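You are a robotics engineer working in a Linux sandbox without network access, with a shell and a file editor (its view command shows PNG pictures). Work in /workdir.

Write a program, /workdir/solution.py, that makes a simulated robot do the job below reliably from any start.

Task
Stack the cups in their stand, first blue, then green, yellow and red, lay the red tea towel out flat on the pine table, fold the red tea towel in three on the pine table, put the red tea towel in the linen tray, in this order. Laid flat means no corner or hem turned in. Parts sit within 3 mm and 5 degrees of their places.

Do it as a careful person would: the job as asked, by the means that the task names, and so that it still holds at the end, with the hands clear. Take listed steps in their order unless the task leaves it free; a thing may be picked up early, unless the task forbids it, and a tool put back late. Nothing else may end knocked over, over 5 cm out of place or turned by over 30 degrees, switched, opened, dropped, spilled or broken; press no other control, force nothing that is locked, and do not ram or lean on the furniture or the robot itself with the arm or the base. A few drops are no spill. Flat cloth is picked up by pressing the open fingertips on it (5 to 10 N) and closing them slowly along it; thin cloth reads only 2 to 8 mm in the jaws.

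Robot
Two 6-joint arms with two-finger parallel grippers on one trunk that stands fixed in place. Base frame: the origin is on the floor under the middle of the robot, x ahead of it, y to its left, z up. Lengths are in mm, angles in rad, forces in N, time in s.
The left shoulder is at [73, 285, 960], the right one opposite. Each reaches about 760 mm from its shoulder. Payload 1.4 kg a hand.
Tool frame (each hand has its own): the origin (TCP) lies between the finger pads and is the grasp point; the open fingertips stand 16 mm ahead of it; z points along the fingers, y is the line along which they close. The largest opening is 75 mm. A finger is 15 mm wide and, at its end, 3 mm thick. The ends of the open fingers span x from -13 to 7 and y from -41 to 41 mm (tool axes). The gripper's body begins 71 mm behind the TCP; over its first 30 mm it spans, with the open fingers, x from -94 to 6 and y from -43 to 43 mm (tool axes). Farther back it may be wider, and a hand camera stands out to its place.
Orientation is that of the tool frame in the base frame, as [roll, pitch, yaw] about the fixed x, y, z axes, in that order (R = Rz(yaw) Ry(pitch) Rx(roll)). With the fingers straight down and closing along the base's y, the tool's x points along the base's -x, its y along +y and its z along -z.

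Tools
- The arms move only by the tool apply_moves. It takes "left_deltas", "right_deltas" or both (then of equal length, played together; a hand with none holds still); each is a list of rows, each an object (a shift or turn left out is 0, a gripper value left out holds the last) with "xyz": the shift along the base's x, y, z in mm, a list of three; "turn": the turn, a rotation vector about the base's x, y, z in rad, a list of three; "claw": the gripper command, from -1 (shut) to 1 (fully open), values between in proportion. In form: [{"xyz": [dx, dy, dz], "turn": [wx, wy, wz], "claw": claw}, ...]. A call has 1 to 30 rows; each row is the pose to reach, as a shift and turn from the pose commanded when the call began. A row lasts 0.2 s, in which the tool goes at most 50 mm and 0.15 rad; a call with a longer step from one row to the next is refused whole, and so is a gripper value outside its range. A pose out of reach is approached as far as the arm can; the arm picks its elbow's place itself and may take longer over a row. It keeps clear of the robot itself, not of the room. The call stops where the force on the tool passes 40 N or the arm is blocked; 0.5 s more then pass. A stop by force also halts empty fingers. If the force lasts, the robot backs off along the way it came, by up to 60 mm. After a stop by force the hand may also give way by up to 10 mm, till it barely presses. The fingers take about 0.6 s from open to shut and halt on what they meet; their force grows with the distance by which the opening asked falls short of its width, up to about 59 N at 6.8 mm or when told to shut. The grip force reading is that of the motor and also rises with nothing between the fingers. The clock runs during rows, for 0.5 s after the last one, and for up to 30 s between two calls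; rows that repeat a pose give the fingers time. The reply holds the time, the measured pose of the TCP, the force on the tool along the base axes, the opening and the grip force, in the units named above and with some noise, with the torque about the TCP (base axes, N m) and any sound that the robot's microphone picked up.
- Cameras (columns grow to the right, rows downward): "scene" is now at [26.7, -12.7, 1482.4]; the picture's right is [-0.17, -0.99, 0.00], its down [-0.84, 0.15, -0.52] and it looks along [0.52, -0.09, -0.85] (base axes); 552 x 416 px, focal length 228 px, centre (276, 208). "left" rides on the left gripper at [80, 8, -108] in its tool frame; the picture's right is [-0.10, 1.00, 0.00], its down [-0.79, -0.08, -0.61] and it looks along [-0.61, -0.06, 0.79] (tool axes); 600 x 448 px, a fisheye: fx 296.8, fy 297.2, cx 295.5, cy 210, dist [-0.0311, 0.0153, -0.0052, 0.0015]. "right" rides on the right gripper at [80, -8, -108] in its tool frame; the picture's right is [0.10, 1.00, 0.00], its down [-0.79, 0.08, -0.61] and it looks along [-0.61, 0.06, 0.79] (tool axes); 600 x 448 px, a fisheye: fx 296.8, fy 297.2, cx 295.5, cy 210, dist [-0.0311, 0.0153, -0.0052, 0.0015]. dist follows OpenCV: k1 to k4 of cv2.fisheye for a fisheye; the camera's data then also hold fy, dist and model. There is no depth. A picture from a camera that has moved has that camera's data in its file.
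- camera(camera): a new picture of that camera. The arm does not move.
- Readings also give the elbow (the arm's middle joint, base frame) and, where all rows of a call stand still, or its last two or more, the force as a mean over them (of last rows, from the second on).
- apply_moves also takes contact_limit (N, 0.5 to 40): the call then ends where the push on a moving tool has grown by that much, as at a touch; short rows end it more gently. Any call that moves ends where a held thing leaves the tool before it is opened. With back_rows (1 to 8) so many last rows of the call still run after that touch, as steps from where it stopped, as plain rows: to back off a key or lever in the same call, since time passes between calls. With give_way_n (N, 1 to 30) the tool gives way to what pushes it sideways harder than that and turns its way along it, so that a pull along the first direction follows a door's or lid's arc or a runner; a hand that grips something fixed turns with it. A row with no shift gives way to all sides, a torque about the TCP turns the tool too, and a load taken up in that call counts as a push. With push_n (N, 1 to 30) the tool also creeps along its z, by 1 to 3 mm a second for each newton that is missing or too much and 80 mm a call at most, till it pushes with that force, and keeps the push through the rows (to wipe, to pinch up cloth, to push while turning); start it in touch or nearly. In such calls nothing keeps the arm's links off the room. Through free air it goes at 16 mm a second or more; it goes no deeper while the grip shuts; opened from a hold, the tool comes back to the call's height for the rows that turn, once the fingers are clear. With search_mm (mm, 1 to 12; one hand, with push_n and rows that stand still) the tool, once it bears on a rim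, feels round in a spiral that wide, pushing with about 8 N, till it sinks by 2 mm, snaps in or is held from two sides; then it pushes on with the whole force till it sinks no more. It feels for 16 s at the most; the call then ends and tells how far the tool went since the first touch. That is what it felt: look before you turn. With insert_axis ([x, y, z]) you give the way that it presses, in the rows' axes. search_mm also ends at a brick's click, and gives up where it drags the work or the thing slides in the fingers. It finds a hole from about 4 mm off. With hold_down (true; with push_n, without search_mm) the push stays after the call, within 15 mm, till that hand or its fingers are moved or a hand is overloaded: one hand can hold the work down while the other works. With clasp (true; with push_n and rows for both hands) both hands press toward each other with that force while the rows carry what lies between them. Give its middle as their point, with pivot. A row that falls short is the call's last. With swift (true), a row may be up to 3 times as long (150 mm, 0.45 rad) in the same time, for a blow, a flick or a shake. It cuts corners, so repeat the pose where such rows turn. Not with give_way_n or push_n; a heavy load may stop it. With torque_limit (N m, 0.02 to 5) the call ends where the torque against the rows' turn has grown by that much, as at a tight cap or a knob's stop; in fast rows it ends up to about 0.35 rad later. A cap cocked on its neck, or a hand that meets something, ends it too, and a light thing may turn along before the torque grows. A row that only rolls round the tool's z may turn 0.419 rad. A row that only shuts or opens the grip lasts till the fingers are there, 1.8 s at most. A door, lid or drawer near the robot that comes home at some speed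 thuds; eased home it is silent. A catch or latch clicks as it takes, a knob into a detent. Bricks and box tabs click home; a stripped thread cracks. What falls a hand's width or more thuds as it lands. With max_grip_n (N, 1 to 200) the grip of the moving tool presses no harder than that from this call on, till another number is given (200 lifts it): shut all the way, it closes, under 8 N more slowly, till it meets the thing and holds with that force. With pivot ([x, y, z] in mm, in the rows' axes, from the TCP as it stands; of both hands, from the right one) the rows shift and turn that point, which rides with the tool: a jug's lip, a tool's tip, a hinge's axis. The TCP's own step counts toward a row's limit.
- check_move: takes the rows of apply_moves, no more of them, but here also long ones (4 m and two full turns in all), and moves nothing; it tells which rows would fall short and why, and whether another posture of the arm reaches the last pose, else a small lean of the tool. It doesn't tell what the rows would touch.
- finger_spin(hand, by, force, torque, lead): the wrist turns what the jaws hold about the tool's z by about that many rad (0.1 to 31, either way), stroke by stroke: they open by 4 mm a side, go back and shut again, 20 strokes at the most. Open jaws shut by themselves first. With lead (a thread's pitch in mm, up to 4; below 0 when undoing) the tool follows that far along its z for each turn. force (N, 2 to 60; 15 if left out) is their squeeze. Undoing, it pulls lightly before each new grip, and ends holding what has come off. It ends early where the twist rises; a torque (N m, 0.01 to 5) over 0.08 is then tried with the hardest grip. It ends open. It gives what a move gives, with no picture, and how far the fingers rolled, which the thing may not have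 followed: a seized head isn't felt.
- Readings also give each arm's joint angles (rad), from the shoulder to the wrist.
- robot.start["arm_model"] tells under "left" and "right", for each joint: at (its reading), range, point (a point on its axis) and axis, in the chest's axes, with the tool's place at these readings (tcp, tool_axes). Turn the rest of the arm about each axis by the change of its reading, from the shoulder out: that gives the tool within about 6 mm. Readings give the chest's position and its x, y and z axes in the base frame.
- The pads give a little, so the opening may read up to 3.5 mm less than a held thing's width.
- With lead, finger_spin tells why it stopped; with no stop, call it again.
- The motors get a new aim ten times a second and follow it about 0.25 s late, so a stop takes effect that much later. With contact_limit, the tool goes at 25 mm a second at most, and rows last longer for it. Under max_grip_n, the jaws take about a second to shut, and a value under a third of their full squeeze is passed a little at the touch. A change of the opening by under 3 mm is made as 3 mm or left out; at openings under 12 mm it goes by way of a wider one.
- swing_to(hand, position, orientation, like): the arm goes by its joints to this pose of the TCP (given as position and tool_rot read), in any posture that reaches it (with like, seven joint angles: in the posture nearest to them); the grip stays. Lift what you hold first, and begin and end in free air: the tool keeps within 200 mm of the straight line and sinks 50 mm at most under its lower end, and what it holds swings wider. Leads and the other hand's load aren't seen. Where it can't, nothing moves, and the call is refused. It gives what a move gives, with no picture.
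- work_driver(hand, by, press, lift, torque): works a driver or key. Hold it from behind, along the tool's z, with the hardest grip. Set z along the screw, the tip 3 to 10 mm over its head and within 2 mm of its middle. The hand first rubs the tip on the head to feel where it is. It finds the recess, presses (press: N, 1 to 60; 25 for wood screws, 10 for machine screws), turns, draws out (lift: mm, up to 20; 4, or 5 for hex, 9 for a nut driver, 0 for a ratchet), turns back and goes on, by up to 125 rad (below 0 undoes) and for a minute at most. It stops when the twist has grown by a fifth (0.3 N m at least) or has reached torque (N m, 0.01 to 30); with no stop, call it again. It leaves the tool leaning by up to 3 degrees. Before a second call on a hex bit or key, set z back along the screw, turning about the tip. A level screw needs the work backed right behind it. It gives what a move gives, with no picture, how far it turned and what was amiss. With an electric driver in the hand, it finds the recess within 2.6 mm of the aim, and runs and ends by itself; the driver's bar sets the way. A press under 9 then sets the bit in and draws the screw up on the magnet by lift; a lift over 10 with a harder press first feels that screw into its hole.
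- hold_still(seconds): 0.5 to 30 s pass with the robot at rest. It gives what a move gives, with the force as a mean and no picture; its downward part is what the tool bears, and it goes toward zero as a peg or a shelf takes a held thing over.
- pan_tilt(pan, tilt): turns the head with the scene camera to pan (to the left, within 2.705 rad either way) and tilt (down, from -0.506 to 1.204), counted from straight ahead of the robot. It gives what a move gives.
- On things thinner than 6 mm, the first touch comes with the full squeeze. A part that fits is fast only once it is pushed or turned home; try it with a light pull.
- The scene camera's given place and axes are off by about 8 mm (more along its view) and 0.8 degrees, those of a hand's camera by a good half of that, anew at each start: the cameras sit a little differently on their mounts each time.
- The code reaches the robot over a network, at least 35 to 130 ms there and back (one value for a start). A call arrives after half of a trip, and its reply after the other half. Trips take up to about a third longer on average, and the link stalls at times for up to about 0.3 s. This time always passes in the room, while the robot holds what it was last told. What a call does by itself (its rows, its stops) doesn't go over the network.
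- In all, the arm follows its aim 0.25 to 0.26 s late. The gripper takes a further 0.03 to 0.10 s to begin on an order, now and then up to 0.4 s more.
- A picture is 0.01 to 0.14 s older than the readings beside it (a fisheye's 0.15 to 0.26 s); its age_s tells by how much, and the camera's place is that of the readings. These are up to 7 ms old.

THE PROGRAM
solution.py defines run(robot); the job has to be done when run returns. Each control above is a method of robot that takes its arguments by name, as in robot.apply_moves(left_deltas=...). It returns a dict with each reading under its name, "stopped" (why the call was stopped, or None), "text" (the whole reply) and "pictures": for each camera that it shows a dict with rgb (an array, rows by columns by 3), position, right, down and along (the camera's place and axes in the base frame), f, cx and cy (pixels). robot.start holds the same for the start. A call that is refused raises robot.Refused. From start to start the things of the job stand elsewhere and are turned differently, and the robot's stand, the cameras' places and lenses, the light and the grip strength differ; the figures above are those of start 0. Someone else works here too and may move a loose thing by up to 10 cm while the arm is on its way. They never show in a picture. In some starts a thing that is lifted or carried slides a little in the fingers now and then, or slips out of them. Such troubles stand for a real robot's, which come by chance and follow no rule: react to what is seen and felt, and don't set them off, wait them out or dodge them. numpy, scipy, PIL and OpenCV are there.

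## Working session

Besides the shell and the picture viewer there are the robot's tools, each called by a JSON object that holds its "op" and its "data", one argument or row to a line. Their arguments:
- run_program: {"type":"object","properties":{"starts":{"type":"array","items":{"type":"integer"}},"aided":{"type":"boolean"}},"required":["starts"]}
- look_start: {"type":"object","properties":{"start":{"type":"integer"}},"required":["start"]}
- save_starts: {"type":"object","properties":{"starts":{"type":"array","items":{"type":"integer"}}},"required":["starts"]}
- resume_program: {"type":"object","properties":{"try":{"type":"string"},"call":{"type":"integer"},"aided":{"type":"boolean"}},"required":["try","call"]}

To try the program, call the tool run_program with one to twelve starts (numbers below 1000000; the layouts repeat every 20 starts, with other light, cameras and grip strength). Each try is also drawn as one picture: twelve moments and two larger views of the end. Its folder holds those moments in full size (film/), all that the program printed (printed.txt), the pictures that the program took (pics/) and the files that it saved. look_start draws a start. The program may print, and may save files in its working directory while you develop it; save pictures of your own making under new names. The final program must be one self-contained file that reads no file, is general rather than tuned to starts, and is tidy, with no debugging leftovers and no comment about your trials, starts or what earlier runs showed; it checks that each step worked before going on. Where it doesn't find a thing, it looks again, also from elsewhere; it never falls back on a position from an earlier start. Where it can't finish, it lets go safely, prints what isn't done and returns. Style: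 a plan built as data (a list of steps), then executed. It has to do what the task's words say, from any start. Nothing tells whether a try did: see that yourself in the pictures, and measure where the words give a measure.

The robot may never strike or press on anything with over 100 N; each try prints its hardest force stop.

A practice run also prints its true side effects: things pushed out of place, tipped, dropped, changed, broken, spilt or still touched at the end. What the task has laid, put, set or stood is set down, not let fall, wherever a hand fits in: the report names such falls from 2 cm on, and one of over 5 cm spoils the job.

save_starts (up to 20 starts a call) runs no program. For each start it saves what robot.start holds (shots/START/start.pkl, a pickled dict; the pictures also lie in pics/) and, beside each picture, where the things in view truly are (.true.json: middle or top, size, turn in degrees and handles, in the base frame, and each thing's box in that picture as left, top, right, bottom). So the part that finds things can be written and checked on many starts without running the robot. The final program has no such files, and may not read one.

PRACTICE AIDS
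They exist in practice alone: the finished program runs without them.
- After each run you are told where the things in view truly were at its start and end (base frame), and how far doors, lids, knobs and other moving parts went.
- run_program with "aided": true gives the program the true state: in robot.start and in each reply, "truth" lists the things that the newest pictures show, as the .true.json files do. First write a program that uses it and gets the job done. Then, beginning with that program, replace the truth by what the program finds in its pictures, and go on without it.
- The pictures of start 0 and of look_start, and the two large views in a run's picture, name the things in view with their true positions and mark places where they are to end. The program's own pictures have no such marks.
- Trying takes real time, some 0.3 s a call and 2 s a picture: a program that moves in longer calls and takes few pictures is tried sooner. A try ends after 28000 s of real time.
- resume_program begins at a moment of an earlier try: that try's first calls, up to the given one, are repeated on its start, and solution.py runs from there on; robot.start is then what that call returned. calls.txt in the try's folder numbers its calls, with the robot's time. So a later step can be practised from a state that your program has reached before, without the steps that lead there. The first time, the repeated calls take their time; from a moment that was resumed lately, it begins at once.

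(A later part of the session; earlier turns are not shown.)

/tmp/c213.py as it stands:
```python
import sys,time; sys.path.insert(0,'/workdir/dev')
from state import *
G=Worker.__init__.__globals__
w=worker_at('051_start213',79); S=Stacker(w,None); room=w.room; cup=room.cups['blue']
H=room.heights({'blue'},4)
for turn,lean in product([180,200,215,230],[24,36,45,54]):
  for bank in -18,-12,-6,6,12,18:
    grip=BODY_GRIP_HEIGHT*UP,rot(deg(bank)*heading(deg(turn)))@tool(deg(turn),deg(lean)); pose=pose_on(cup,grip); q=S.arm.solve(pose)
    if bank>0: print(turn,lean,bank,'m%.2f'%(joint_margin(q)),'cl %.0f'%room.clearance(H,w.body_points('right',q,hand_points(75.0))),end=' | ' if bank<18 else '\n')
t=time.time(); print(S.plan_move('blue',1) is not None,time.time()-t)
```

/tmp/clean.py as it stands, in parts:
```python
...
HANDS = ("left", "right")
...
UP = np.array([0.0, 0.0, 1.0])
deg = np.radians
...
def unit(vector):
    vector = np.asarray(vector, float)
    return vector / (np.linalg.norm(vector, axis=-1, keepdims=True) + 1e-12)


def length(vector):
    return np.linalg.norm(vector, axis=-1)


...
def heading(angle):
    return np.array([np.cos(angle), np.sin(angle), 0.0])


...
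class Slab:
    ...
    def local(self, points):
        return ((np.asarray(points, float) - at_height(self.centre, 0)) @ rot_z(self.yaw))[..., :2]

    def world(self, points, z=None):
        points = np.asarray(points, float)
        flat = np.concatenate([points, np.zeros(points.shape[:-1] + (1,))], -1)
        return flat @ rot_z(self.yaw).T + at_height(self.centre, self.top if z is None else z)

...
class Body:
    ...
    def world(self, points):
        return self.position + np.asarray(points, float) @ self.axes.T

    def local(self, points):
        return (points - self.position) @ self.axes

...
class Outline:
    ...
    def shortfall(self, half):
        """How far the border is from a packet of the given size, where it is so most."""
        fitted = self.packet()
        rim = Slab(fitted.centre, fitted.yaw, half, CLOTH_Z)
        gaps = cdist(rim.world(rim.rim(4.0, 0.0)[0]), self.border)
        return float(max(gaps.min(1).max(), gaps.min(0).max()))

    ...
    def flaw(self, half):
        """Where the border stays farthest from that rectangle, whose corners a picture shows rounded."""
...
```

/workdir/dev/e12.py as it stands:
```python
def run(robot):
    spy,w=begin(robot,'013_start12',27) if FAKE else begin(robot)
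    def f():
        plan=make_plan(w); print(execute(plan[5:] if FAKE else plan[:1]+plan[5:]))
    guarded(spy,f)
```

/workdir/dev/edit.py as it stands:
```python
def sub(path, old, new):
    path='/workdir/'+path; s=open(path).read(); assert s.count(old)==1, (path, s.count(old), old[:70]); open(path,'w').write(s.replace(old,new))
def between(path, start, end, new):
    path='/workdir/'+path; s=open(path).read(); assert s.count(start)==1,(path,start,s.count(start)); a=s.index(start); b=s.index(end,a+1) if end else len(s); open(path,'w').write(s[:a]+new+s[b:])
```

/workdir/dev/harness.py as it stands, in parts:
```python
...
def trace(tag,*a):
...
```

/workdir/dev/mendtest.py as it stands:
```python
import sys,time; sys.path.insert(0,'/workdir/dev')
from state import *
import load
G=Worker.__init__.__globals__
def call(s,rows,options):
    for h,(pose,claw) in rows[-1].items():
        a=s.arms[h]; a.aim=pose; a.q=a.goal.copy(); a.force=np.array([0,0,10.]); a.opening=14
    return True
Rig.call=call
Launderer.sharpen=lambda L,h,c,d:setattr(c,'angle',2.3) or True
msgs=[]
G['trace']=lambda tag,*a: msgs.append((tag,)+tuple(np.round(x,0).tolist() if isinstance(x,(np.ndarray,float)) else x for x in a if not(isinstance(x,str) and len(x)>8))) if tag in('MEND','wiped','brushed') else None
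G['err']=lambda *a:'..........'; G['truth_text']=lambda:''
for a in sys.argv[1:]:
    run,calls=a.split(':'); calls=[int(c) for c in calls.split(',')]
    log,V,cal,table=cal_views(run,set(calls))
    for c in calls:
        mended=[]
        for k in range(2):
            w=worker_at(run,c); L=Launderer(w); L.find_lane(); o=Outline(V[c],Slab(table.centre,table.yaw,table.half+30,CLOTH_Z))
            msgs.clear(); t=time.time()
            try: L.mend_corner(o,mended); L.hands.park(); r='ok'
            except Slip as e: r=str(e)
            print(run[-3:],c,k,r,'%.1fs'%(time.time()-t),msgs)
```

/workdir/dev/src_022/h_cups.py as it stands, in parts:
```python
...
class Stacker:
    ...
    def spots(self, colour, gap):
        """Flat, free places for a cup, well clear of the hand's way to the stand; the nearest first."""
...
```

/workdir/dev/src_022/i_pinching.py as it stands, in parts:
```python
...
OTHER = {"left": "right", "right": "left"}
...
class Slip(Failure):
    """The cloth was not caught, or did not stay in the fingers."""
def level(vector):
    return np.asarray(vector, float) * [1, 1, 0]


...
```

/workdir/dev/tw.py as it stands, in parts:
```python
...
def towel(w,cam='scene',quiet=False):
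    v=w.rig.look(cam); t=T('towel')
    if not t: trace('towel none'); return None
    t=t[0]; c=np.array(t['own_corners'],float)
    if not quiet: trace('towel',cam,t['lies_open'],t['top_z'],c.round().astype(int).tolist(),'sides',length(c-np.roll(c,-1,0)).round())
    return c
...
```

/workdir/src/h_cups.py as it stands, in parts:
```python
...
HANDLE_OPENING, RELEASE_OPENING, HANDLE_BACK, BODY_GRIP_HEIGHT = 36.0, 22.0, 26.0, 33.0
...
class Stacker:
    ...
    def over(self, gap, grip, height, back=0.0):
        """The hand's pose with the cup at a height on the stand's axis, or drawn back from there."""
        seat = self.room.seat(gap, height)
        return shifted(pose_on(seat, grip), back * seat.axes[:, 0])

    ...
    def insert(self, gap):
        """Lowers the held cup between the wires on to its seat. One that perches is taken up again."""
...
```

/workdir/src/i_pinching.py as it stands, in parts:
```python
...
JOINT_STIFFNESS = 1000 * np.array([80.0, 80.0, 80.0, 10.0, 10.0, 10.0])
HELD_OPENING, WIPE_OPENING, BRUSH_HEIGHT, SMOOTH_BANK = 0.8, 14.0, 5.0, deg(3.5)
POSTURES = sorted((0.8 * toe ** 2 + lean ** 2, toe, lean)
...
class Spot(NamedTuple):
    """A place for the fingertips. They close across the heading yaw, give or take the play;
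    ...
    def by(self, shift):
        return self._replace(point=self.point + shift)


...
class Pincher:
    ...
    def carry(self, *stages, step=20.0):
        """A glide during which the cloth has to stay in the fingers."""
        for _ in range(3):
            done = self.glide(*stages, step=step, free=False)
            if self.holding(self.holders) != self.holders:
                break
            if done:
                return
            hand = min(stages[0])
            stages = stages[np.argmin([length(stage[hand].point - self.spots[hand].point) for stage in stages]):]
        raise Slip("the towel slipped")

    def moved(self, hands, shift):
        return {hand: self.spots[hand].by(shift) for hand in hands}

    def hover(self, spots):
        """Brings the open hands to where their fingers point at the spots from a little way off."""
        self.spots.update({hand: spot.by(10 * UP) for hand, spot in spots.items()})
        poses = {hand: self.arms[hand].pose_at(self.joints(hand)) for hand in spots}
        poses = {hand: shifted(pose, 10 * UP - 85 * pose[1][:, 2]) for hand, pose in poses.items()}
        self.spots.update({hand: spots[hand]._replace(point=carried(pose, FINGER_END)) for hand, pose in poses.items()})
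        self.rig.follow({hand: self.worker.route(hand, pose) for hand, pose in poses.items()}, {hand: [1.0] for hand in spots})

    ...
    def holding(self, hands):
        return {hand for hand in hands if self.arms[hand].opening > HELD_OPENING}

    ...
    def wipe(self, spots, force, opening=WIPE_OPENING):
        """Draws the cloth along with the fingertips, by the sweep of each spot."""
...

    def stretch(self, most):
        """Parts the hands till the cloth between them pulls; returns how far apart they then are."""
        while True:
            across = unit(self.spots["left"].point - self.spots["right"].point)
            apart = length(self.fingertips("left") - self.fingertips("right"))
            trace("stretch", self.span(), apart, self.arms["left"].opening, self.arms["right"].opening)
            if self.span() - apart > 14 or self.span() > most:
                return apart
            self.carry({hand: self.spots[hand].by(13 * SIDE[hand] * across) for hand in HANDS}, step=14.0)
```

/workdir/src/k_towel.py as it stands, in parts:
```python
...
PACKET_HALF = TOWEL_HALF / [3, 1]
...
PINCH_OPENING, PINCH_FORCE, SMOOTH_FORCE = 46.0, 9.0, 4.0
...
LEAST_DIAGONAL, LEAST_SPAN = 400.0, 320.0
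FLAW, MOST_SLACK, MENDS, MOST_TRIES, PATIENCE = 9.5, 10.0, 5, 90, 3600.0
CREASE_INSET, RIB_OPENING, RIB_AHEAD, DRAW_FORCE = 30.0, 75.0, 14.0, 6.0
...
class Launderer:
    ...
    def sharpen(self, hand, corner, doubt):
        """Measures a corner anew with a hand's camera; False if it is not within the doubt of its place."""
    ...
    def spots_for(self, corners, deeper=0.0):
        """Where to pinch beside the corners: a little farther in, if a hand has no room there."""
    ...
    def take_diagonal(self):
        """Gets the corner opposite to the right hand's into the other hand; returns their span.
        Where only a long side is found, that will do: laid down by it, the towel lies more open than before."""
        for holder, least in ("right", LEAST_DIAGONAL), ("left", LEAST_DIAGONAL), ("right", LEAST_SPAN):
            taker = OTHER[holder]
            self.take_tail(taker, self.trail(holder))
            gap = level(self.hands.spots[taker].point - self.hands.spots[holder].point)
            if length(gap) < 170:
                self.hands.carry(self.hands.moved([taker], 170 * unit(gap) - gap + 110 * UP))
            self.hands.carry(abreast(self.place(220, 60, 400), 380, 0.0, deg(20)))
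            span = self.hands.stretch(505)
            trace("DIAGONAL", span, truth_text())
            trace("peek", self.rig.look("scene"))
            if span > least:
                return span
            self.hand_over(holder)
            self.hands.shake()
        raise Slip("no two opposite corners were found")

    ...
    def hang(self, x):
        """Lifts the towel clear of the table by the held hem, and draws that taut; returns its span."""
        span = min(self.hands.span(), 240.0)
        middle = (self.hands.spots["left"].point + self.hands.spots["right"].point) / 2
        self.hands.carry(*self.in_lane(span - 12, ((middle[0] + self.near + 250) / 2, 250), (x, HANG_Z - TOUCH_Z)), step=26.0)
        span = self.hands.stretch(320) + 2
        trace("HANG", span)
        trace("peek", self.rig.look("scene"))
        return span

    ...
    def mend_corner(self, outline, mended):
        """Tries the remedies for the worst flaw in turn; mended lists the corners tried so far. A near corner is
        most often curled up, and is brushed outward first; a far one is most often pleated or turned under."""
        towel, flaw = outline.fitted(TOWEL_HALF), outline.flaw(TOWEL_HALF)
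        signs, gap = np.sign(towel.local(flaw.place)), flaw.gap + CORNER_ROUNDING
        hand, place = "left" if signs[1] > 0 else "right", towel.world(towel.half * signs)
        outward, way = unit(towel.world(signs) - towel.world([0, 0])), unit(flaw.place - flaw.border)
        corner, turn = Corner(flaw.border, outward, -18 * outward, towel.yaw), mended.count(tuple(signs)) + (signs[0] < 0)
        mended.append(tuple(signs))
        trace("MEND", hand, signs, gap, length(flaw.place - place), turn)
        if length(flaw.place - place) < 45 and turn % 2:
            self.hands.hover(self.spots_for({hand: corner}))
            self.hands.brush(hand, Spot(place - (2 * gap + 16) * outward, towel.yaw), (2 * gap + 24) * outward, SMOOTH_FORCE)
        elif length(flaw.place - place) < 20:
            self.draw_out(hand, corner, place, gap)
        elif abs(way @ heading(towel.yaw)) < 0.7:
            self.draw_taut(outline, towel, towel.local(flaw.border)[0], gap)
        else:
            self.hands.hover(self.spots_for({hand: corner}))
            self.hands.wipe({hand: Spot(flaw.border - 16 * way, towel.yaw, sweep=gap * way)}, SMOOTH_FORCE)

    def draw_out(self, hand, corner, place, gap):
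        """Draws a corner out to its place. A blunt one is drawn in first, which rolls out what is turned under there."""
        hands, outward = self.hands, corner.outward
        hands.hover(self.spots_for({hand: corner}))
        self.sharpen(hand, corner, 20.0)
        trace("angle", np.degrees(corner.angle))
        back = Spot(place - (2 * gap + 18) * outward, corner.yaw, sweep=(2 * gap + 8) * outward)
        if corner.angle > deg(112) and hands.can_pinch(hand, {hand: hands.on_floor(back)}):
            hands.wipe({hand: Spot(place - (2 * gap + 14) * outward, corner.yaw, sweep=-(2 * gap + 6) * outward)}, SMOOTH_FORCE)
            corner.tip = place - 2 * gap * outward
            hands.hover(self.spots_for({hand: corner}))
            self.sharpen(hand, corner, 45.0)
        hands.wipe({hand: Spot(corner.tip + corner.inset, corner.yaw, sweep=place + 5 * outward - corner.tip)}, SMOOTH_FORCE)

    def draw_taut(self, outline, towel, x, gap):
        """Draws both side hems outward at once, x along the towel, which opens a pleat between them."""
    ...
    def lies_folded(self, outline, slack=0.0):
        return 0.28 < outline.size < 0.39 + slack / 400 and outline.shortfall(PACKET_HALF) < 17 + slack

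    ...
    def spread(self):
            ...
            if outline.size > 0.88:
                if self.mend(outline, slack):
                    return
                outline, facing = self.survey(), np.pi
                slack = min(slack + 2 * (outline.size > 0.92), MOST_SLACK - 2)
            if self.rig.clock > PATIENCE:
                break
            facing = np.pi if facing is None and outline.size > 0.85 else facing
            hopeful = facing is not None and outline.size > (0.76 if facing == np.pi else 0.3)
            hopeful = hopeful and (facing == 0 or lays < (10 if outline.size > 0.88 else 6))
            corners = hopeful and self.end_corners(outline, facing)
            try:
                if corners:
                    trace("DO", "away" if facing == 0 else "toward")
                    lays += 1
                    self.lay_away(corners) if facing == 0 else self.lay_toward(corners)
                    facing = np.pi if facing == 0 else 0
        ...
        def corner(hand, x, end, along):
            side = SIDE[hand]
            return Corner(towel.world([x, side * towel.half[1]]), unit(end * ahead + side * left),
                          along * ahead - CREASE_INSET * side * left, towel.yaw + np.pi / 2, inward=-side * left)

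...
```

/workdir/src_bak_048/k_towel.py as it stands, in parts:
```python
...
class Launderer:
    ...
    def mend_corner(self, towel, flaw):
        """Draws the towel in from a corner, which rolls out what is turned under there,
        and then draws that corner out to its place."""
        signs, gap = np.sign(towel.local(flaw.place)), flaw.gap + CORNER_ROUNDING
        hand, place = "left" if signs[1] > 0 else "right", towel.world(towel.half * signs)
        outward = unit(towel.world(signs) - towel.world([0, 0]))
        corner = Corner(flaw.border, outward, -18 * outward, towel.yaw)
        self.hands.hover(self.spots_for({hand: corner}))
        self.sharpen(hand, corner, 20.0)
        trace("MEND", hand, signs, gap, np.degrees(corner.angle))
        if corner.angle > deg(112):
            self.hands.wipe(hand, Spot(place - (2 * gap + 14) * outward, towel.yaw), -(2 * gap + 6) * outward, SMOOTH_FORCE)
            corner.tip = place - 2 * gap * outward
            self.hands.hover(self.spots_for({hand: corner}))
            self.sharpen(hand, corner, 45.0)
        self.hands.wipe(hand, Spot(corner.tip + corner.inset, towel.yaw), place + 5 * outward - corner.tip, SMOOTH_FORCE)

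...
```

```bash
cd /workdir; cat > /tmp/q.py <<'EOF'
import sys,pickle
run=sys.argv[1]; R=[range(*map(int,a.split('-'))) for a in sys.argv[2:]]
f=open('/workdir/runs/%s/log.pk2'%run,'rb')
while True:
    try: n,name,kw,r=pickle.load(f)
    except EOFError: break
    if any(n in x for x in R):
        print(n,name,len(kw.get('left_deltas',kw.get('right_deltas',[]))),r.get('left_position'),r.get('right_position'),r.get('left_opening'),r.get('right_opening'),r.get('left_contact_force'),r.get('right_contact_force'),'|',r['text'].split('\n')[0][:260])
EOF
python3 /tmp/q.py 051_start214 292-301 430-439 493-502; python3 /tmp/q.py 051_start211 140-143
```

```text
292 apply_moves 25 [478.9, 68.6, 894.6] [441.2, -55.7, 885.8] 2.2 4.0 [2.1, -0.9, 1.4] [-2.7, -1.9, -1.9] | clock: 613.5
293 swing_to 0 [478.5, 69.3, 893.9] [441.3, -55.4, 886.3] 2.2 4.0 [-4.7, 2.4, -0.8] [-0.4, -0.2, -1.6] | clock: 614.3
294 swing_to 0 [478.6, 69.2, 894.1] [441.6, -55.2, 886.2] 2.2 4.0 [-1.6, 0.4, -0.8] [2.6, 0.8, 0.4] | clock: 615.1
295 apply_moves 30 [480.8, 66.9, 890.0] [441.4, -55.2, 886.4] 2.2 4.0 [4.1, -2.0, 0.1] [0.7, -0.1, -1.1] | clock: 616.6
297 swing_to 0 [480.8, 66.9, 889.9] [441.7, -55.6, 886.0] 2.2 4.0 [4.3, -1.7, -1.1] [1.1, 1.3, 0.5] | clock: 617.5
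298 apply_moves 30 [477.7, 64.6, 962.8] [448.2, -54.7, 955.9] 2.2 4.0 [-4.6, 4.0, -2.2] [5.5, 2.6, 1.5] | clock: 621.6
299 swing_to 0 [477.8, 64.9, 963.2] [448.3, -55.0, 955.6] 2.2 4.0 [0.9, -1.8, 0.6] [3.1, 1.9, 0.7] | clock: 622.4
300 swing_to 0 [477.8, 64.9, 963.2] [448.5, -55.2, 955.2] 2.2 4.0 [0.7, -1.3, 0.7] [0.7, 0.6, 1.0] | clock: 623.2
430 apply_moves 26 [475.0, 92.2, 841.3] [496.8, -37.3, 851.7] 3.2 2.2 [-5.1, 1.9, -0.5] [-4.5, -2.7, -1.4] | clock: 945.9
431 swing_to 0 [475.4, 92.3, 841.8] [496.6, -37.0, 852.4] 3.2 2.2 [3.8, -1.8, 1.2] [0.1, -0.2, -1.7] | clock: 946.6
432 swing_to 0 [475.3, 92.4, 841.6] [496.9, -37.3, 851.7] 3.2 2.2 [1.6, -1.1, 0.8] [0.0, 0.6, 0.1] | clock: 947.5
433 apply_moves 30 [471.4, 79.1, 965.9] [481.5, -41.9, 959.4] 2.9 2.2 [0.5, 1.2, -1.9] [-5.0, -3.2, -2.2] | clock: 951.4
436 apply_moves 19 [381.8, 70.6, 1140.5] [394.6, -50.5, 1106.3] 2.9 2.2 [-1.3, 2.5, -2.5] [0.9, -0.8, -1.3] | clock: 954.9
437 swing_to 0 [381.6, 71.4, 1140.9] [394.6, -50.4, 1106.4] 2.9 2.2 [0.3, -0.1, 0.8] [1.1, -0.4, -2.3] | clock: 955.6
438 swing_to 0 [381.6, 71.5, 1140.8] [394.9, -50.8, 1106.0] 2.9 2.2 [-0.3, -0.1, 0.2] [0.5, 1.2, 1.1] | clock: 956.5
493 apply_moves 29 [471.7, 57.7, 952.2] [451.0, -62.6, 941.4] 1.8 4.7 [-0.2, 0.6, -1.5] [0.7, -0.1, -0.6] | clock: 1092.2
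495 swing_to 0 [471.8, 57.8, 952.4] [451.4, -63.1, 941.1] 1.8 4.7 [0.7, 1.3, -1.4] [-0.8, 0.7, -0.3] | clock: 1093.1
496 apply_moves 20 [471.4, 63.7, 1012.9] [460.5, -53.9, 991.5] 1.8 4.7 [-2.0, 2.1, -2.3] [0.6, -0.4, -1.0] | clock: 1095.6
497 swing_to 0 [471.1, 63.4, 1013.3] [460.5, -53.9, 991.5] 1.8 4.7 [0.0, -0.7, 0.2] [0.9, 0.3, -0.5] | clock: 1096.4
498 swing_to 0 [471.1, 63.3, 1013.2] [460.8, -53.7, 990.8] 1.8 4.7 [-0.2, -0.2, -0.6] [-0.4, -0.1, -1.3] | clock: 1097.2
499 apply_moves 15 [469.5, 64.7, 1014.3] [461.5, -54.3, 992.5] 1.8 4.7 [-3.8, 1.7, -1.9] [2.2, 1.8, 1.1] | clock: 1098.7
500 swing_to 0 [469.1, 64.4, 1014.6] [461.4, -54.2, 992.5] 1.8 4.7 [0.2, 0.6, -0.5] [2.9, 2.4, 1.1] | clock: 1099.5
501 swing_to 0 [469.1, 64.4, 1014.5] [461.7, -54.6, 992.0] 1.8 4.7 [0.1, 0.4, 0.2] [0.4, 0.6, 0.9] | clock: 1100.3
140 apply_moves 21 [693.5, 136.6, 901.8] [633.1, -86.7, 932.4] 3.1 5.3 [2.7, -0.5, -1.2] [-4.8, -2.6, -1.5] | clock: 284.1
141 swing_to 0 [695.6, 137.0, 906.5] [633.2, -86.7, 932.5] 3.1 5.3 [1.3, 0.3, 1.3] [-3.7, -2.0, -0.8] | clock: 284.9
142 apply_moves 22 [693.7, 137.5, 900.3] [445.4, -291.0, 815.2] 3.1 5.3 [1.2, 0.0, 1.0] [0.9, 0.0, 0.2] | clock: 290.0
```

```bash
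cd /workdir; cat dev/flat.py | head -30; grep -h " end " runs/051_start{203,208,217,219,202}/trace.txt | awk '$4<0' | cut -c1-150; python3 dev/flat.py 051_start203:529 051_start208:337,596 051_start217:238,311 051_start219:628,525 051_start202:339 051_start214:445,307
```

```text
# flat.py RUN_startN:call,call ... : plan views of scene pictures
import sys; sys.path.insert(0,'/workdir/dev')
from load import *
ims=[];lab=[]
for a in sys.argv[1:]:
    run,calls=a.split(':'); calls=[int(c) for c in calls.split(',')]
    log,V,cal,table=cal_views(run,set(calls))
    for i,v in V.items():
        if v.fisheye: continue
        o=Outline(v,Slab(table.centre,table.yaw,table.half+30,CLOTH_Z)); c=o.rectangle().centre
        ys=np.arange(c[1]+190,c[1]-190,-1.); xs=np.arange(c[0]+260,c[0]-260,-1.)
        g=np.dstack([*np.meshgrid(xs,ys,indexing='ij'),np.full((len(xs),len(ys)),742.)]); px=v.project(g).astype(np.float32)
        im=cv2.remap(v.rgb[...,::-1],px[...,0],px[...,1],cv2.INTER_CUBIC).copy()
        t=[t for t in v.truth or [] if 'towel' in t['name']]; s=''
        if t:
            for k,c in enumerate(t[0]['own_corners']):
                p=(int((ys[0]-c[1])),int((xs[0]-c[0]))); cv2.circle(im,p,3,(255,255,0),1); cv2.putText(im,str(k),(p[0]+3,p[1]-3),0,0.4,(255,255,0),1)
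            s=' %.2f'%t[0]['lies_open']
        ims.append(im); lab.append('%s %d%s sz %.3f sh %.0f'%(run[-3:],i,s,o.size,o.shortfall(TOWEL_HALF)))
mont(ims,4,'/workdir/view/m.png',1,lab)
529 1228s end -36.0 [450.  -51.7 742. ] [450.  -51.7 742. ] 0.0 [91.7]
604 1419s end -36.0 [424.5 -57.7 742. ] [605.7  74.5 742. ] 224.29 [116.8  95. ]
337 730s end -36.0 [ 417.1 -176.   742. ] [ 417.1 -176.   742. ] 0.0 [96.1]
596 1452s end -36.0 [ 438.2 -159.6  742. ] [ 438.2 -159.6  742. ] 0.0 [49.3]
311 688s end -36.0 [ 417.5 -166.1  742. ] [ 417.5 -166.1  742. ] 0.0 [115.5]
388 877s end -36.0 [ 421.1 -170.2  742. ] [578.1  10.2 742. ] 239.18 [60.9 94. ]
300 589s end -36.0 [427.9 -16.1 742. ] [571.7 165.  742. ] 231.29 [ 67.7 124.9]
469 970s end -36.0 [443.5 -16.4 742. ] [583.6 169.6 742. ] 232.85 [109.8 102.4]
628 1397s end -36.0 [442.8 -26.1 742. ] [442.8 -26.1 742. ] 0.0 [100.2]
282 544s end -36.0 [429.1 -66.6 742. ] [533.8 161.9 742. ] 251.4 [ 45.7 105.4]
477 1025s end -36.0 [412.8 -67.  742. ] [567.4 122.3 742. ] 244.41 [ 55.3 107.1]
```

View /workdir/view/m.png

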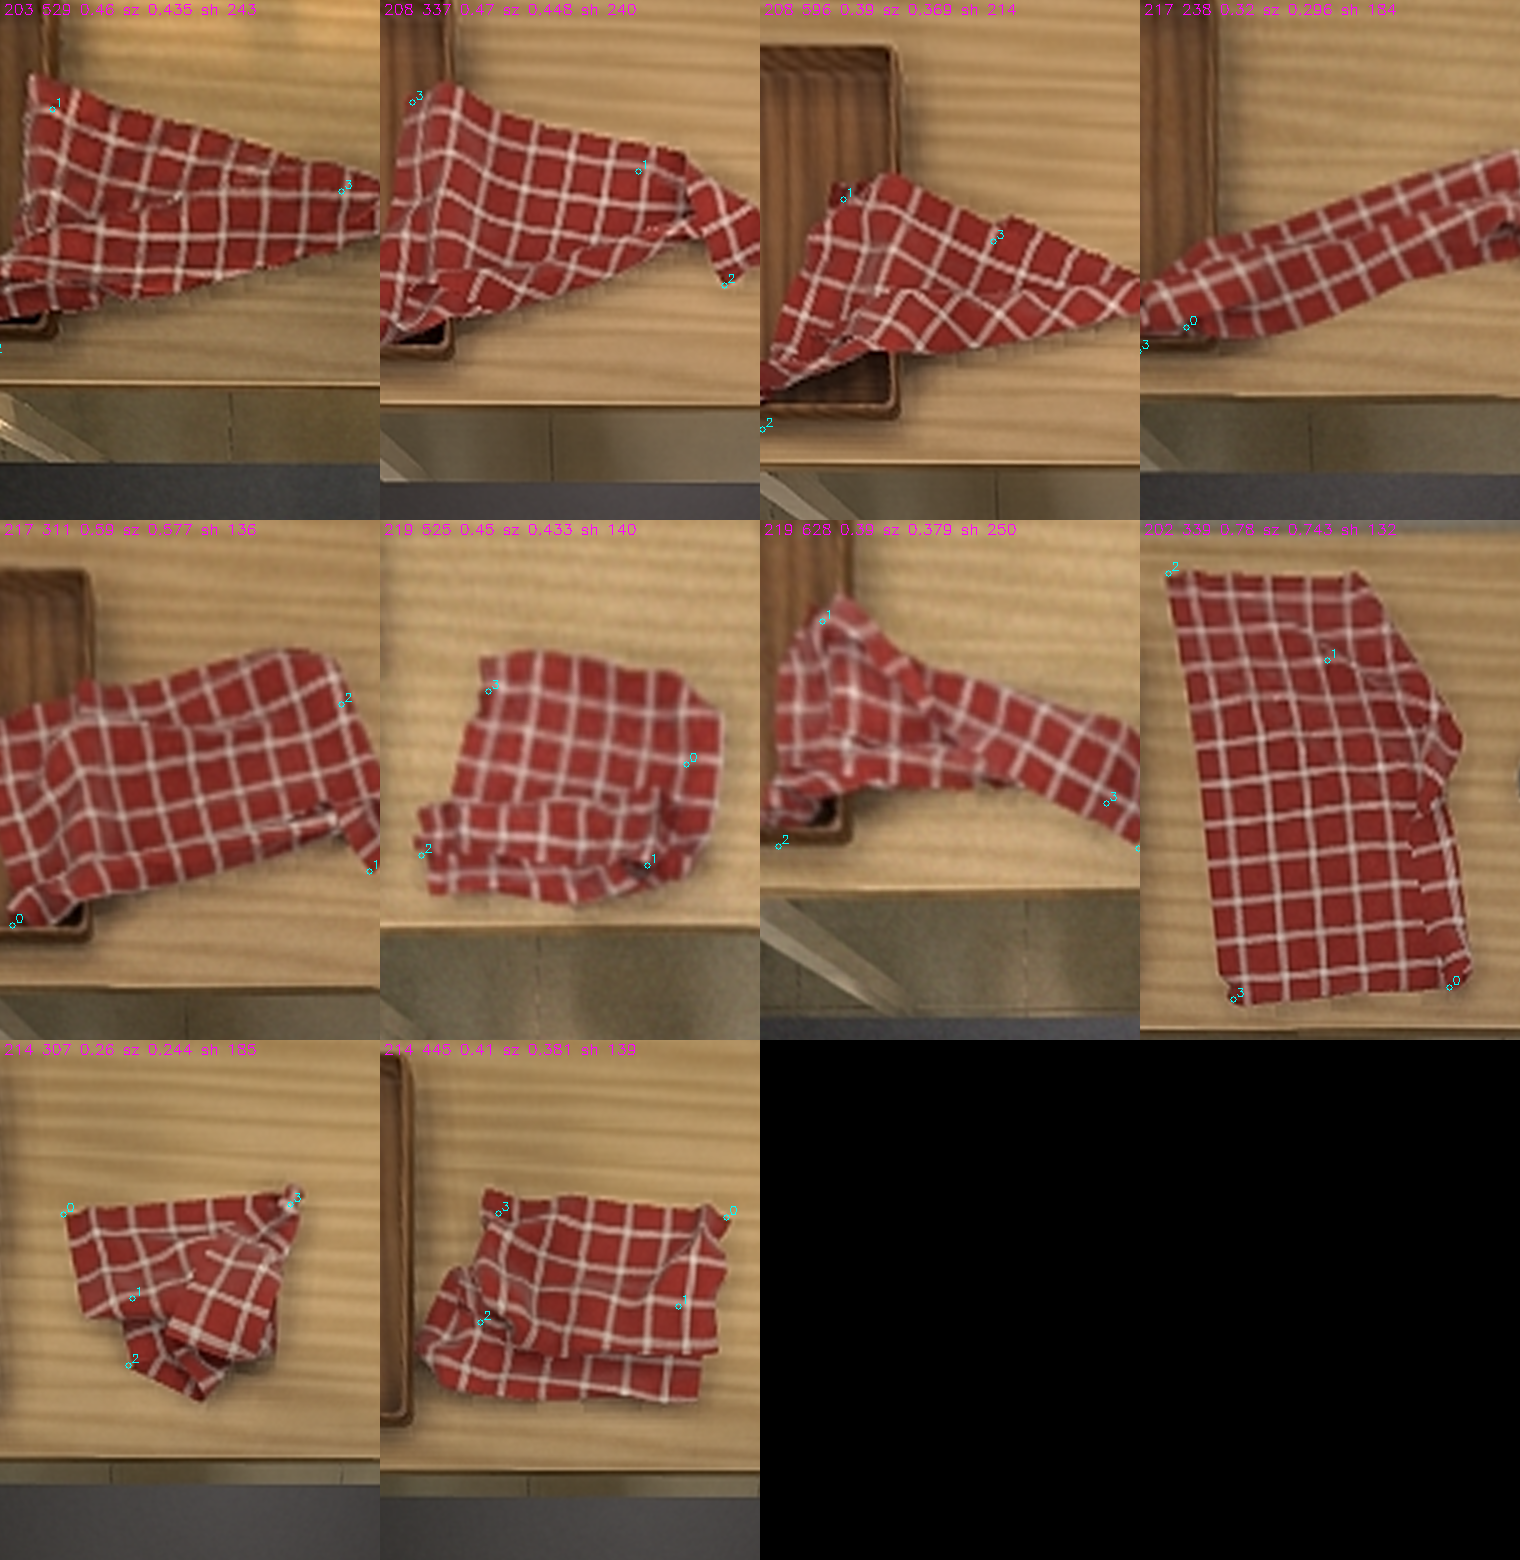

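```bash
cd /workdir; cat > /tmp/ed.py <<'EOF'
import sys; sys.path.insert(0,'/workdir/dev')
from edit import *
K='src/k_towel.py'; P='src/i_pinching.py'
sub(K,'''            gap = level(self.hands.spots[taker].point - self.hands.spots[holder].point)
            if length(gap) < 170:
                self.hands.carry(self.hands.moved([taker], 170 * unit(gap) - gap + 110 * UP))
''','''            self.hands.make_way([taker])
''')
sub(K,'''        span = min(self.hands.span(), 240.0)
''','''        self.hands.make_way(HANDS)
        span = min(self.hands.span(), 240.0)
''')
sub(P,'''    def stretch(self, most):''','''    def make_way(self, hands):
        """Lifts and parts hands that have pinched too close together for the arms to move freely."""
        gaps = {hand: level(self.spots[hand].point - self.spots[OTHER[hand]].point) for hand in hands}
        if length(gaps[hands[0]]) < HAND_SPACING:
            self.carry({hand: self.spots[hand].by((HAND_SPACING * unit(gap) - gap) / len(hands) + 90 * UP)
                        for hand, gap in gaps.items()})

    def stretch(self, most):''')
sub(P,'HELD_OPENING, WIPE_OPENING, BRUSH_HEIGHT, SMOOTH_BANK = 0.8, 14.0, 5.0, deg(3.5)','HELD_OPENING, WIPE_OPENING, BRUSH_HEIGHT, SMOOTH_BANK, HAND_SPACING = 0.8, 14.0, 5.0, deg(3.5), 172.0')
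sub(P,'''            if self.holding(self.holders) != self.holders:
                break
''','''            if self.holding(self.holders) != self.holders:
                raise Slip("the towel slipped")
''')
sub(P,'''for stage in stages]):]
        raise Slip("the towel slipped")''','''for stage in stages]):]
        raise Slip("the hands were stopped on their way")''')
sub(K,'''        elif abs(way @ heading(towel.yaw)) < 0.7:
            self.draw_taut(outline, towel, towel.local(flaw.border)[0], gap)
        else:
            self.hands.hover(self.spots_for({hand: corner}))
            self.hands.wipe({hand: Spot(flaw.border - 16 * way, towel.yaw, sweep=gap * way)}, SMOOTH_FORCE)
''','''        else:
            self.draw_taut(outline, towel, towel.local(flaw.border)[0], gap)
''')
sub(K,'''        outward, way = unit(towel.world(signs) - towel.world([0, 0])), unit(flaw.place - flaw.border)
''','''        outward = unit(towel.world(signs) - towel.world([0, 0]))
''')
sub(K,'''        self.sharpen(hand, corner, 20.0)
        trace("angle", np.degrees(corner.angle))
''','''        blunt = not self.sharpen(hand, corner, 20.0) or corner.angle > deg(112)
        trace("angle", np.degrees(corner.angle))
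''')
sub(K,'if corner.angle > deg(112) and hands.can_pinch','if blunt and hands.can_pinch')
sub(K,'MOST_TRIES, PATIENCE = 9.5, 10.0, 5, 90, 3600.0','MOST_TRIES, PATIENCE = 9.5, 10.0, 3, 90, 3600.0')
sub(K,'outline.shortfall(PACKET_HALF) < 17 + slack','outline.shortfall(PACKET_HALF) < 22 + slack')
sub(K,'(0.76 if facing == np.pi else 0.3)','(0.7 if facing == np.pi else 0.3)')
EOF
python3 /tmp/ed.py; python3 - <<'EOF'
import re,glob,numpy as np
# spans right after the two-handed pinches in earlier runs, against the taut span measured afterwards
for d in sorted(glob.glob('/workdir/runs/051_*')+glob.glob('/workdir/runs/048_*')):
    out=[];sp=None
    for l in open(d+'/trace.txt'):
        p=l.split()
        if len(p)>2 and p[2]=='pinched':
            P=[np.array(x.split(),float) for x in re.findall(r'pos \[([^\]]*)\]',l)]
            sp=np.linalg.norm(P[0]-P[1]) if len(P)==2 else None
        if len(p)>2 and p[2]=='HANG' and sp: out.append('%.0f>%.0f'%(sp,float(p[3])))
    print(d[-3:],*out)
EOF
dev/build.sh dev/e12.py && (cd /tmp && timeout 200 python3 /workdir/dev/fake2.py 0 0 | tail -5); python3 dev/mendtest.py 051_start207:259,291 051_start214:385,590 051_start219:339 2>&1 | cut -c1-260
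```

```text
152 175>246 201>218
181 185>212 174>196 142>156 209>221 164>196 197>332
182 169>209 183>232 204>222 195>204
184 201>216 193>207 178>209 189>213 147>185 168>200 147>201 166>194
185 135>207 197>225 200>225 203>238 185>220 209>239 198>223
186 189>218 131>148 167>212 149>178 178>190 195>226 186>208 208>228 195>235 144>169 198>226 175>193
187 162>209 164>195 198>225
188 187>211 196>217
190 184>209 197>220 176>213 198>217 176>197 123>147 189>224 199>232
193 194>218 198>224 183>211 206>226 175>228 191>212 159>176 148>183 131>166
197 181>212 203>241 189>226 199>232 126>208 181>320
199 171>193 184>238 204>219 193>221 179>218 115>134 166>192 202>232
202 186>230 165>208 147>209
203 147>183 192>222
207 185>222 186>218 202>224 183>193
208
209 189>229 208>224
210 140>221 200>217
211 163>207 199>223
213 148>243 152>243 194>230 180>200
214 191>209 187>219 176>194 167>193 202>222 178>205 119>158
216 182>196 195>219
217 165>209 200>221
219 155>180 190>220 151>162 205>230 205>222
3056 solution.py
171 269s DONE fold the towel in three
181 282s PINCH left 75.0 14.0 False roll -32 lean 1 elbow 1.48 2.0
204 321s wiped [-32.    2.4   0. ] pos [296.1 299.2 754.2] err [-0.6  0.  -3.3] rot [-0.  -0.3 -0. ] F [1.3 1.  1.2] open 75.0
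207 326s DONE put the towel in the tray
 207 326s END MB 145 
207 259 0 ok 1.2s [('MEND', 'left', [1.0, 1.0], 20.0, 63.0, np.int64(0)), ('wiped', [-0.0, 18.0, 0.0], [0.0, -18.0, -0.0])]
207 259 1 ok 1.0s [('MEND', 'left', [1.0, 1.0], 20.0, 63.0, np.int64(1)), ('wiped', [-0.0, 18.0, 0.0], [0.0, -18.0, -0.0])]
207 291 0 ok 1.3s [('MEND', 'right', [1.0, -1.0], 17.0, 32.0, np.int64(0)), ('wiped', [-1.0, 16.0, 0.0], [1.0, -16.0, -0.0])]
207 291 1 the right hand cannot reach [ 725. -143.  755.] 1.3s [('MEND', 'right', [1.0, -1.0], 17.0, 32.0, np.int64(1))]
214 385 0 ok 1.1s [('MEND', 'left', [1.0, 1.0], 37.0, 5.0, np.int64(0)), ('wiped', [-63.0, -49.0, -0.0]), ('wiped', [63.0, 49.0, 0.0])]
214 385 1 the left hand cannot reach [713. 143. 754.] 1.3s [('MEND', 'left', [1.0, 1.0], 37.0, 5.0, np.int64(1))]
214 590 0 ok 1.0s [('MEND', 'left', [1.0, 1.0], 26.0, 9.0, np.int64(0)), ('wiped', [-44.0, -38.0, -0.0]), ('wiped', [43.0, 38.0, 0.0])]
214 590 1 ok 0.7s [('MEND', 'left', [1.0, 1.0], 26.0, 9.0, np.int64(1)), ('brushed', [57.0, 50.0, 0.0])]
219 339 0 ok 0.2s [('MEND', 'left', [-1.0, 1.0], 15.0, 9.0, np.int64(1)), ('brushed', [-41.0, 36.0, 0.0])]
219 339 1 ok 0.3s [('MEND', 'left', [-1.0, 1.0], 15.0, 9.0, np.int64(2)), ('wiped', [28.0, -24.0, -0.0]), ('wiped', [-27.0, 23.0, 0.0])]
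```

```bash
cd /workdir; cat > /tmp/ed.py <<'EOF'
import sys; sys.path.insert(0,'/workdir/dev')
from edit import *
K='src/k_towel.py'
sub(K,'span = self.hands.stretch(320) + 2','span = max(self.hands.stretch(320) + 2, HAND_SPACING - 16)')
EOF
python3 /tmp/ed.py; cat dev/strip.py; python3 dev/strip.py /workdir/solution.py; python3 -m py_compile solution.py; wc -l solution.py; grep -n "trace(\|truth\|_tb\|open(\|pickle\|print(" solution.py; sed -n 1,150p solution.py
```

```text
"""src/*.py without the traces -> the given file; reports names that are never used."""
import glob,re,sys,ast,collections
text=''.join(open(f).read() for f in sorted(glob.glob('/workdir/src/[a-y]*.py')))
out=[l for l in text.split('\n') if not re.match(r'\s*(for [^:]*: )?trace\(',l)]
text='\n'.join(out)
assert 'trace(' not in text.replace('trace_border(','')
tree=ast.parse(text)
loads=collections.Counter()
for n in ast.walk(tree):
    if isinstance(n,ast.Name) and isinstance(n.ctx,ast.Load): loads[n.id]+=1
    if isinstance(n,ast.Attribute) and isinstance(n.ctx,ast.Load): loads[n.attr]+=1
    if isinstance(n,ast.keyword): loads[n.arg]+=1
for n in ast.walk(tree):
    if isinstance(n,(ast.FunctionDef,ast.ClassDef)) and not loads[n.name] and not n.name.startswith('__') and n.name!='run': print('unused def',n.name,n.lineno)
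    if isinstance(n,ast.Attribute) and isinstance(n.ctx,ast.Store) and not loads[n.attr]: print('unused attr',n.attr,n.lineno)
    if isinstance(n,(ast.Import,ast.ImportFrom)):
        for a in n.names:
            if not loads[(a.asname or a.name)]: print('unused import',a.name)
    if isinstance(n,ast.FunctionDef):
        used={m.id for m in ast.walk(n) if isinstance(m,ast.Name) and isinstance(m.ctx,ast.Load)}
        for m in ast.walk(n):
            if isinstance(m,ast.Name) and isinstance(m.ctx,ast.Store) and m.id not in used and m.id!='_': print('unused local',m.id,m.lineno)
        for a in n.args.args:
            if a.arg not in used and a.arg not in('self','_'): print('unused arg',a.arg,n.name)
for n in tree.body:
    if isinstance(n,ast.Assign):
        for m in ast.walk(n):
            if isinstance(m,ast.Name) and isinstance(m.ctx,ast.Store) and not loads[m.id] and m.id!='_': print('unused const',m.id,m.lineno)
import builtins
defined=set(dir(builtins))|{m.id for m in ast.walk(tree) if isinstance(m,ast.Name) and isinstance(m.ctx,ast.Store)}|{m.name for m in ast.walk(tree) if isinstance(m,(ast.FunctionDef,ast.ClassDef,ast.ExceptHandler))}|{m.arg for m in ast.walk(tree) if isinstance(m,ast.arg)}|{(a.asname or a.name) for m in ast.walk(tree) if isinstance(m,(ast.Import,ast.ImportFrom)) for a in m.names}
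for m in ast.walk(tree):
    if isinstance(m,ast.Name) and m.id not in defined: print('UNDEFINED',m.id,m.lineno)
for i,l in enumerate(text.split('\n')):
    if len(l)>135: print('long',i+1,len(l))
open(sys.argv[1],'w').write(text); print(len(out),'lines')
long 1937 139
2915 lines
2914 solution.py
2006:                print("Trying again:", slip)
2531:        print("Trying again:", slip)
2891:        print("Could not %s: %s" % (name, trouble))
2914:    print("Not done: " + "; ".join(undone) if undone else "The job is done.")
"""Stack four cups in their stand, then spread, fold and put away a tea towel.

Lengths are in mm and angles in rad. "World" poses are the robot's readings corrected by a
calibration that the program makes against the table at the start of the job.
"""
from collections import deque
from contextlib import suppress
from dataclasses import dataclass, field, replace
from functools import lru_cache, partial, wraps
from itertools import combinations, product
from typing import Callable, NamedTuple

import cv2
import numpy as np
from scipy import ndimage
from scipy.optimize import least_squares
from scipy.spatial.distance import cdist
from scipy.spatial.transform import Rotation

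HANDS = ("left", "right")
OTHER = {"left": "right", "right": "left"}
UP = np.array([0.0, 0.0, 1.0])
deg = np.radians


class Failure(Exception):
    """A step could not be done."""


class Slip(Failure):
    """A thing was not where it was thought to be, or did not stay in the fingers; worth another try."""


# ---------------------------------------------------------------- geometry

def rot(vector):
    return cv2.Rodrigues(np.asarray(vector, float))[0]


def rot_z(angle):
    return rot([0.0, 0.0, angle])


def turn_of(matrix):
    return Rotation.from_matrix(matrix).as_rotvec()


def wrap(angle):
    return (angle + np.pi) % (2 * np.pi) - np.pi


def unit(vector):
    vector = np.asarray(vector, float)
    return vector / (np.linalg.norm(vector, axis=-1, keepdims=True) + 1e-12)


def length(vector):
    return np.linalg.norm(vector, axis=-1)


def level(vector):
    return np.asarray(vector, float) * [1, 1, 0]


def heading(angle):
    return np.array([np.cos(angle), np.sin(angle), 0.0])


def bearing(vector):
    return float(np.arctan2(vector[1], vector[0]))


def at_height(point, z):
    return np.array([point[0], point[1], z], float)


def tool(yaw, lean=0.0):
    """Tool axes with the fingers down, swung by lean towards the heading yaw (camera behind)."""
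    return rot_z(yaw) @ rot([0.0, -lean, 0.0]) @ np.diag([-1.0, 1.0, -1.0])


def between(a, b, share):
    """The pose that lies the given share of the way from pose a to pose b."""
    return a[0] + share * (b[0] - a[0]), rot(share * turn_of(b[1] @ a[1].T)) @ a[1]


# ---------------------------------------------------------------- arm kinematics

SHOULDER = {"left": np.array([60.0, 300.0, 960.0]), "right": np.array([60.0, -300.0, 960.0])}
SHOULDER_OUT, UPPER_ARM, FOREARM, FOREARM_BEND = 20.0, 264.0, 252.2, 0.2402
WRIST, HAND_ALONG, HAND_ACROSS = 73.9, 166.4, 44.0
JOINT_LOW = np.array([-2.58, -1.536, 0.42, -1.536, -1.536, -2.059])
JOINT_HIGH = np.array([2.58, 2.059, 3.054, 1.536, 1.536, 2.059])
JOINT_FRICTION = np.array([0.0067, 0.012, 0.012, 0.010, 0.007, 0.006])
SHOULDER_PLAY, EASY_ELBOW = 0.0027, 1.1


def chain(hand, q):
    """Points on the six joint axes, those axes, and the tool's position and axes."""
    out, side = heading(q[0]), heading(q[0] + np.pi / 2)

    def link(angle):
        return np.sin(angle) * out + np.cos(angle) * UP

    pitch = q[1] + q[2] + q[3]
    shoulder = SHOULDER[hand] + SHOULDER_OUT * out
    elbow = shoulder + UPPER_ARM * link(q[1])
    wrist = elbow + FOREARM * link(q[1] + q[2] - FOREARM_BEND)
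    centre = wrist + WRIST * link(pitch)
    level = link(pitch + np.pi / 2)
    z = np.cos(q[4]) * link(pitch) + np.sin(q[4]) * side
    across = np.cos(q[4]) * side - np.sin(q[4]) * link(pitch)
    x = np.cos(q[5]) * level + np.sin(q[5]) * across
    y = np.cos(q[5]) * across - np.sin(q[5]) * level
    points = np.array([SHOULDER[hand], shoulder, elbow, wrist, centre, centre])
    axes = np.array([UP, side, side, side, -level, z])
    return points, axes, centre + HAND_ALONG * z + HAND_ACROSS * x, np.array([x, y, z]).T


def forward(hand, q):
    return chain(hand, q)[2:]


def jacobian(hand, q):
    points, axes, position, _ = chain(hand, q)
    return np.vstack([np.cross(axes, position - points).T, axes.T])


def inverse(hand, position, axes):
    """Joint angles for a tool pose; past the arm's reach the elbow angle runs out of range."""
    centre = position - HAND_ALONG * axes[:, 2] - HAND_ACROSS * axes[:, 0] - SHOULDER[hand]
    yaw = bearing(centre)
    x, _, z = (rot_z(-yaw) @ axes).T
    pitch = np.arctan2(z[0], z[2]) % (2 * np.pi)
    out = np.hypot(centre[0], centre[1]) - SHOULDER_OUT - WRIST * np.sin(pitch)
    up = centre[2] - WRIST * np.cos(pitch)
    cosine = (out ** 2 + up ** 2 - UPPER_ARM ** 2 - FOREARM ** 2) / (2 * UPPER_ARM * FOREARM)
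    bend = np.arccos(np.clip(cosine, -1, 1))
    lift = np.arctan2(out, up) - np.arctan2(FOREARM * np.sin(bend), UPPER_ARM + FOREARM * np.cos(bend))
    level = np.array([np.cos(pitch), 0.0, -np.sin(pitch)])
    swing = np.arcsin(np.clip(z[1], -1, 1))
    across = np.array([-z[1] * np.sin(pitch), np.cos(swing), -z[1] * np.cos(pitch)])
    elbow = bend + FOREARM_BEND
    return np.array([yaw, lift, elbow - max(cosine - 1, 0), pitch - lift - elbow, swing,
                     np.arctan2(x @ across, x @ level)])


def joint_margin(q):
    return float(min((q - JOINT_LOW).min(), (JOINT_HIGH - q).min()))
```

```bash
cd /workdir; cat dev/fake2.py; grep -n "#" solution.py | grep -v "^[0-9]*:# ---"
```

```text
# fake2.py dx dy [standX standY (from the table's centre)] : towel chain on perfect arms with made-up outlines
import sys; sys.path.insert(0,'/workdir/dev')
from fake import *
import cv2,time
dx,dy=float(sys.argv[1]),float(sys.argv[2])
def poly(pts,area):
    o=S.Outline.__new__(S.Outline); o.grid=area.grid(2.0); m=np.zeros(o.grid.shape[:2],np.uint8)
    idx=(area.local(np.c_[pts,np.zeros(len(pts))])+area.half)/2; cv2.fillPoly(m,[np.round(idx[:,::-1]).astype(np.int32)],1)
    o.mask=m>0; o.size=m.sum()*4/135000; o.points=o.grid[o.mask]; o.border=o.trace_border(); return o
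R=lambda a,b,c,d:[(a,c),(b,c),(b,d),(a,d)]
def seq(L):
    n=L.near; f=max(190,470-n); c=min(205,425-n)
    return [R(150,290,-60,100),[(160,30),(260,70),(380,-40),(260,-60)],[(80,-100),(200,-30),(300,150),(200,120)],[(c,-125),(c+178,116),(c+107,312),(c-165,325)],R(20,590-n,-150,150),[(15,-146),(457,-146),(457,110),(420,146),(15,146)],[(15,-110),(50,-146),(457,-146),(457,146),(15,146)],R(12,462,-150,150),R(12,462,-150,150),R(f-150,f,-150,150),R(f-150,f,-150,150),R(62,362,290-L.middle+L.room.table.centre[1],440-L.middle+L.room.table.centre[1])]+[R(a,b,290-L.middle+L.room.table.centre[1],440-L.middle+L.room.table.centre[1]) for a,b in ((90,362),(58,362))]
cur=[None,0]
def outline(L,view,area):
    cur[0]=np.array(seq(L)[cur[1]],float)+[L.near,L.middle]; cur[1]+=1
    return poly(cur[0],area)
S.Launderer.outline=outline; S.Launderer.sharpen=lambda L,h,c,d:setattr(c,"angle",2.3) or True; S.Worker.follow_stock=lambda *a:None
_st=S.Pincher.stretch
S.Pincher.stretch=lambda s,most:_st(s,470 if most>400 else 205)
old=S.Launderer.__init__
def init(L,w):
    old(L,w); r=w.room; d=np.array([dx,dy]); r.table.centre+=d; r.tray.centre+=d; r.board.centre+=d; r.stand.position[:2]+=d
    if len(sys.argv)>3: r.stand.position[:2]=r.table.centre+[float(sys.argv[3]),float(sys.argv[4])]
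    r.cups={c:S.Cup(r.stand.position+[0,0,6+39*k],S.rot_z(np.pi+0.3)) for k,c in enumerate(S.CUP_CHROMA)}
S.Launderer.__init__=init
t=time.time(); S.run(Fake('013_start12',27,lambda s:[[0,0,0]]*4)); print('cpu',time.time()-t)
print(''.join(l[:130].rstrip()+'\n' for l in open('trace.txt') if any(k in l for k in ("TROUBLE","DONE","Error",'SLIP','FAIL','PINCH','DO ','wiped'))),open('trace.txt').read().splitlines()[-1][:20])
```

```bash
cd /workdir; sed -n 1937p solution.py; grep -n "def free_spots" -B3 solution.py | head
```

```text
        self.rig.move(self.hand, self.over(gap, grip, seat + 3, HANDLE_BACK), self.over(gap, grip, seat + 60, HANDLE_BACK + 20), step=12.0)
1683-        """How much of the table is lacking for a cup to tumble on, should it slip while it is lifted there."""
1684-        return np.maximum(self.room.table.outside(spots + 90 * unit(level(SHOULDER[self.hand] - spots))) + 120, 0)
1685-
1686:    def free_spots(self, colour, gap, wary=False):
```

```bash
cd /workdir; cat > /tmp/ed.py <<'EOF'
import sys; sys.path.insert(0,'/workdir/dev')
from edit import *
sub('src/h_cups.py','self.over(gap, grip, seat + 3, HANDLE_BACK), self.over(gap, grip, seat + 60, HANDLE_BACK + 20), step=12.0)','self.over(gap, grip, seat + 3, HANDLE_BACK),\n                      self.over(gap, grip, seat + 60, HANDLE_BACK + 20), step=12.0)')
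EOF
python3 /tmp/ed.py; dev/build.sh dev/e12.py && (cd /tmp && timeout 200 python3 /workdir/dev/fake2.py 0 0 | tail -12 | cut -c1-100); python3 /tmp/c213.py | tail -1; python3 dev/strip.py /workdir/solution.py; python3 -m py_compile solution.py; cp -r src src_bak_052; cp solution.py dev/clean_052.py; python3 -c "
import solution; print(solution.make_plan)"
```

```text
3057 solution.py
118 179s DO mend
126 193s wiped [-39.1 -39.   -0. ] pos [558.2  72.  732. ] err [-20.2   9.  -20.7] rot [ 1.9  4.4 -0
135 206s wiped [38.3 38.3  0. ] pos [629.4 143.6 725.1] err [-22.2   5.9 -27.3] rot [ 1.5  5.5 -0.2]
138 213s DO mend
149 232s DONE lay the towel out flat
160 249s PINCH left 46.0 9.0 False roll -111 lean 3 elbow 2.03 2.0
160 249s PINCH right 46.0 9.0 False roll -56 lean 3 elbow 1.78 2.0
171 269s DONE fold the towel in three
181 282s PINCH left 75.0 14.0 False roll -32 lean 1 elbow 1.48 2.0
204 321s wiped [-32.    2.4   0. ] pos [296.1 299.2 754.2] err [-0.6  0.  -3.3] rot [-0.  -0.3 -0. ]
207 326s DONE put the towel in the tray
 207 326s END MB 149 
True 0.327775239944458
2916 lines
<function make_plan at 0x7f2e32408c20>
```

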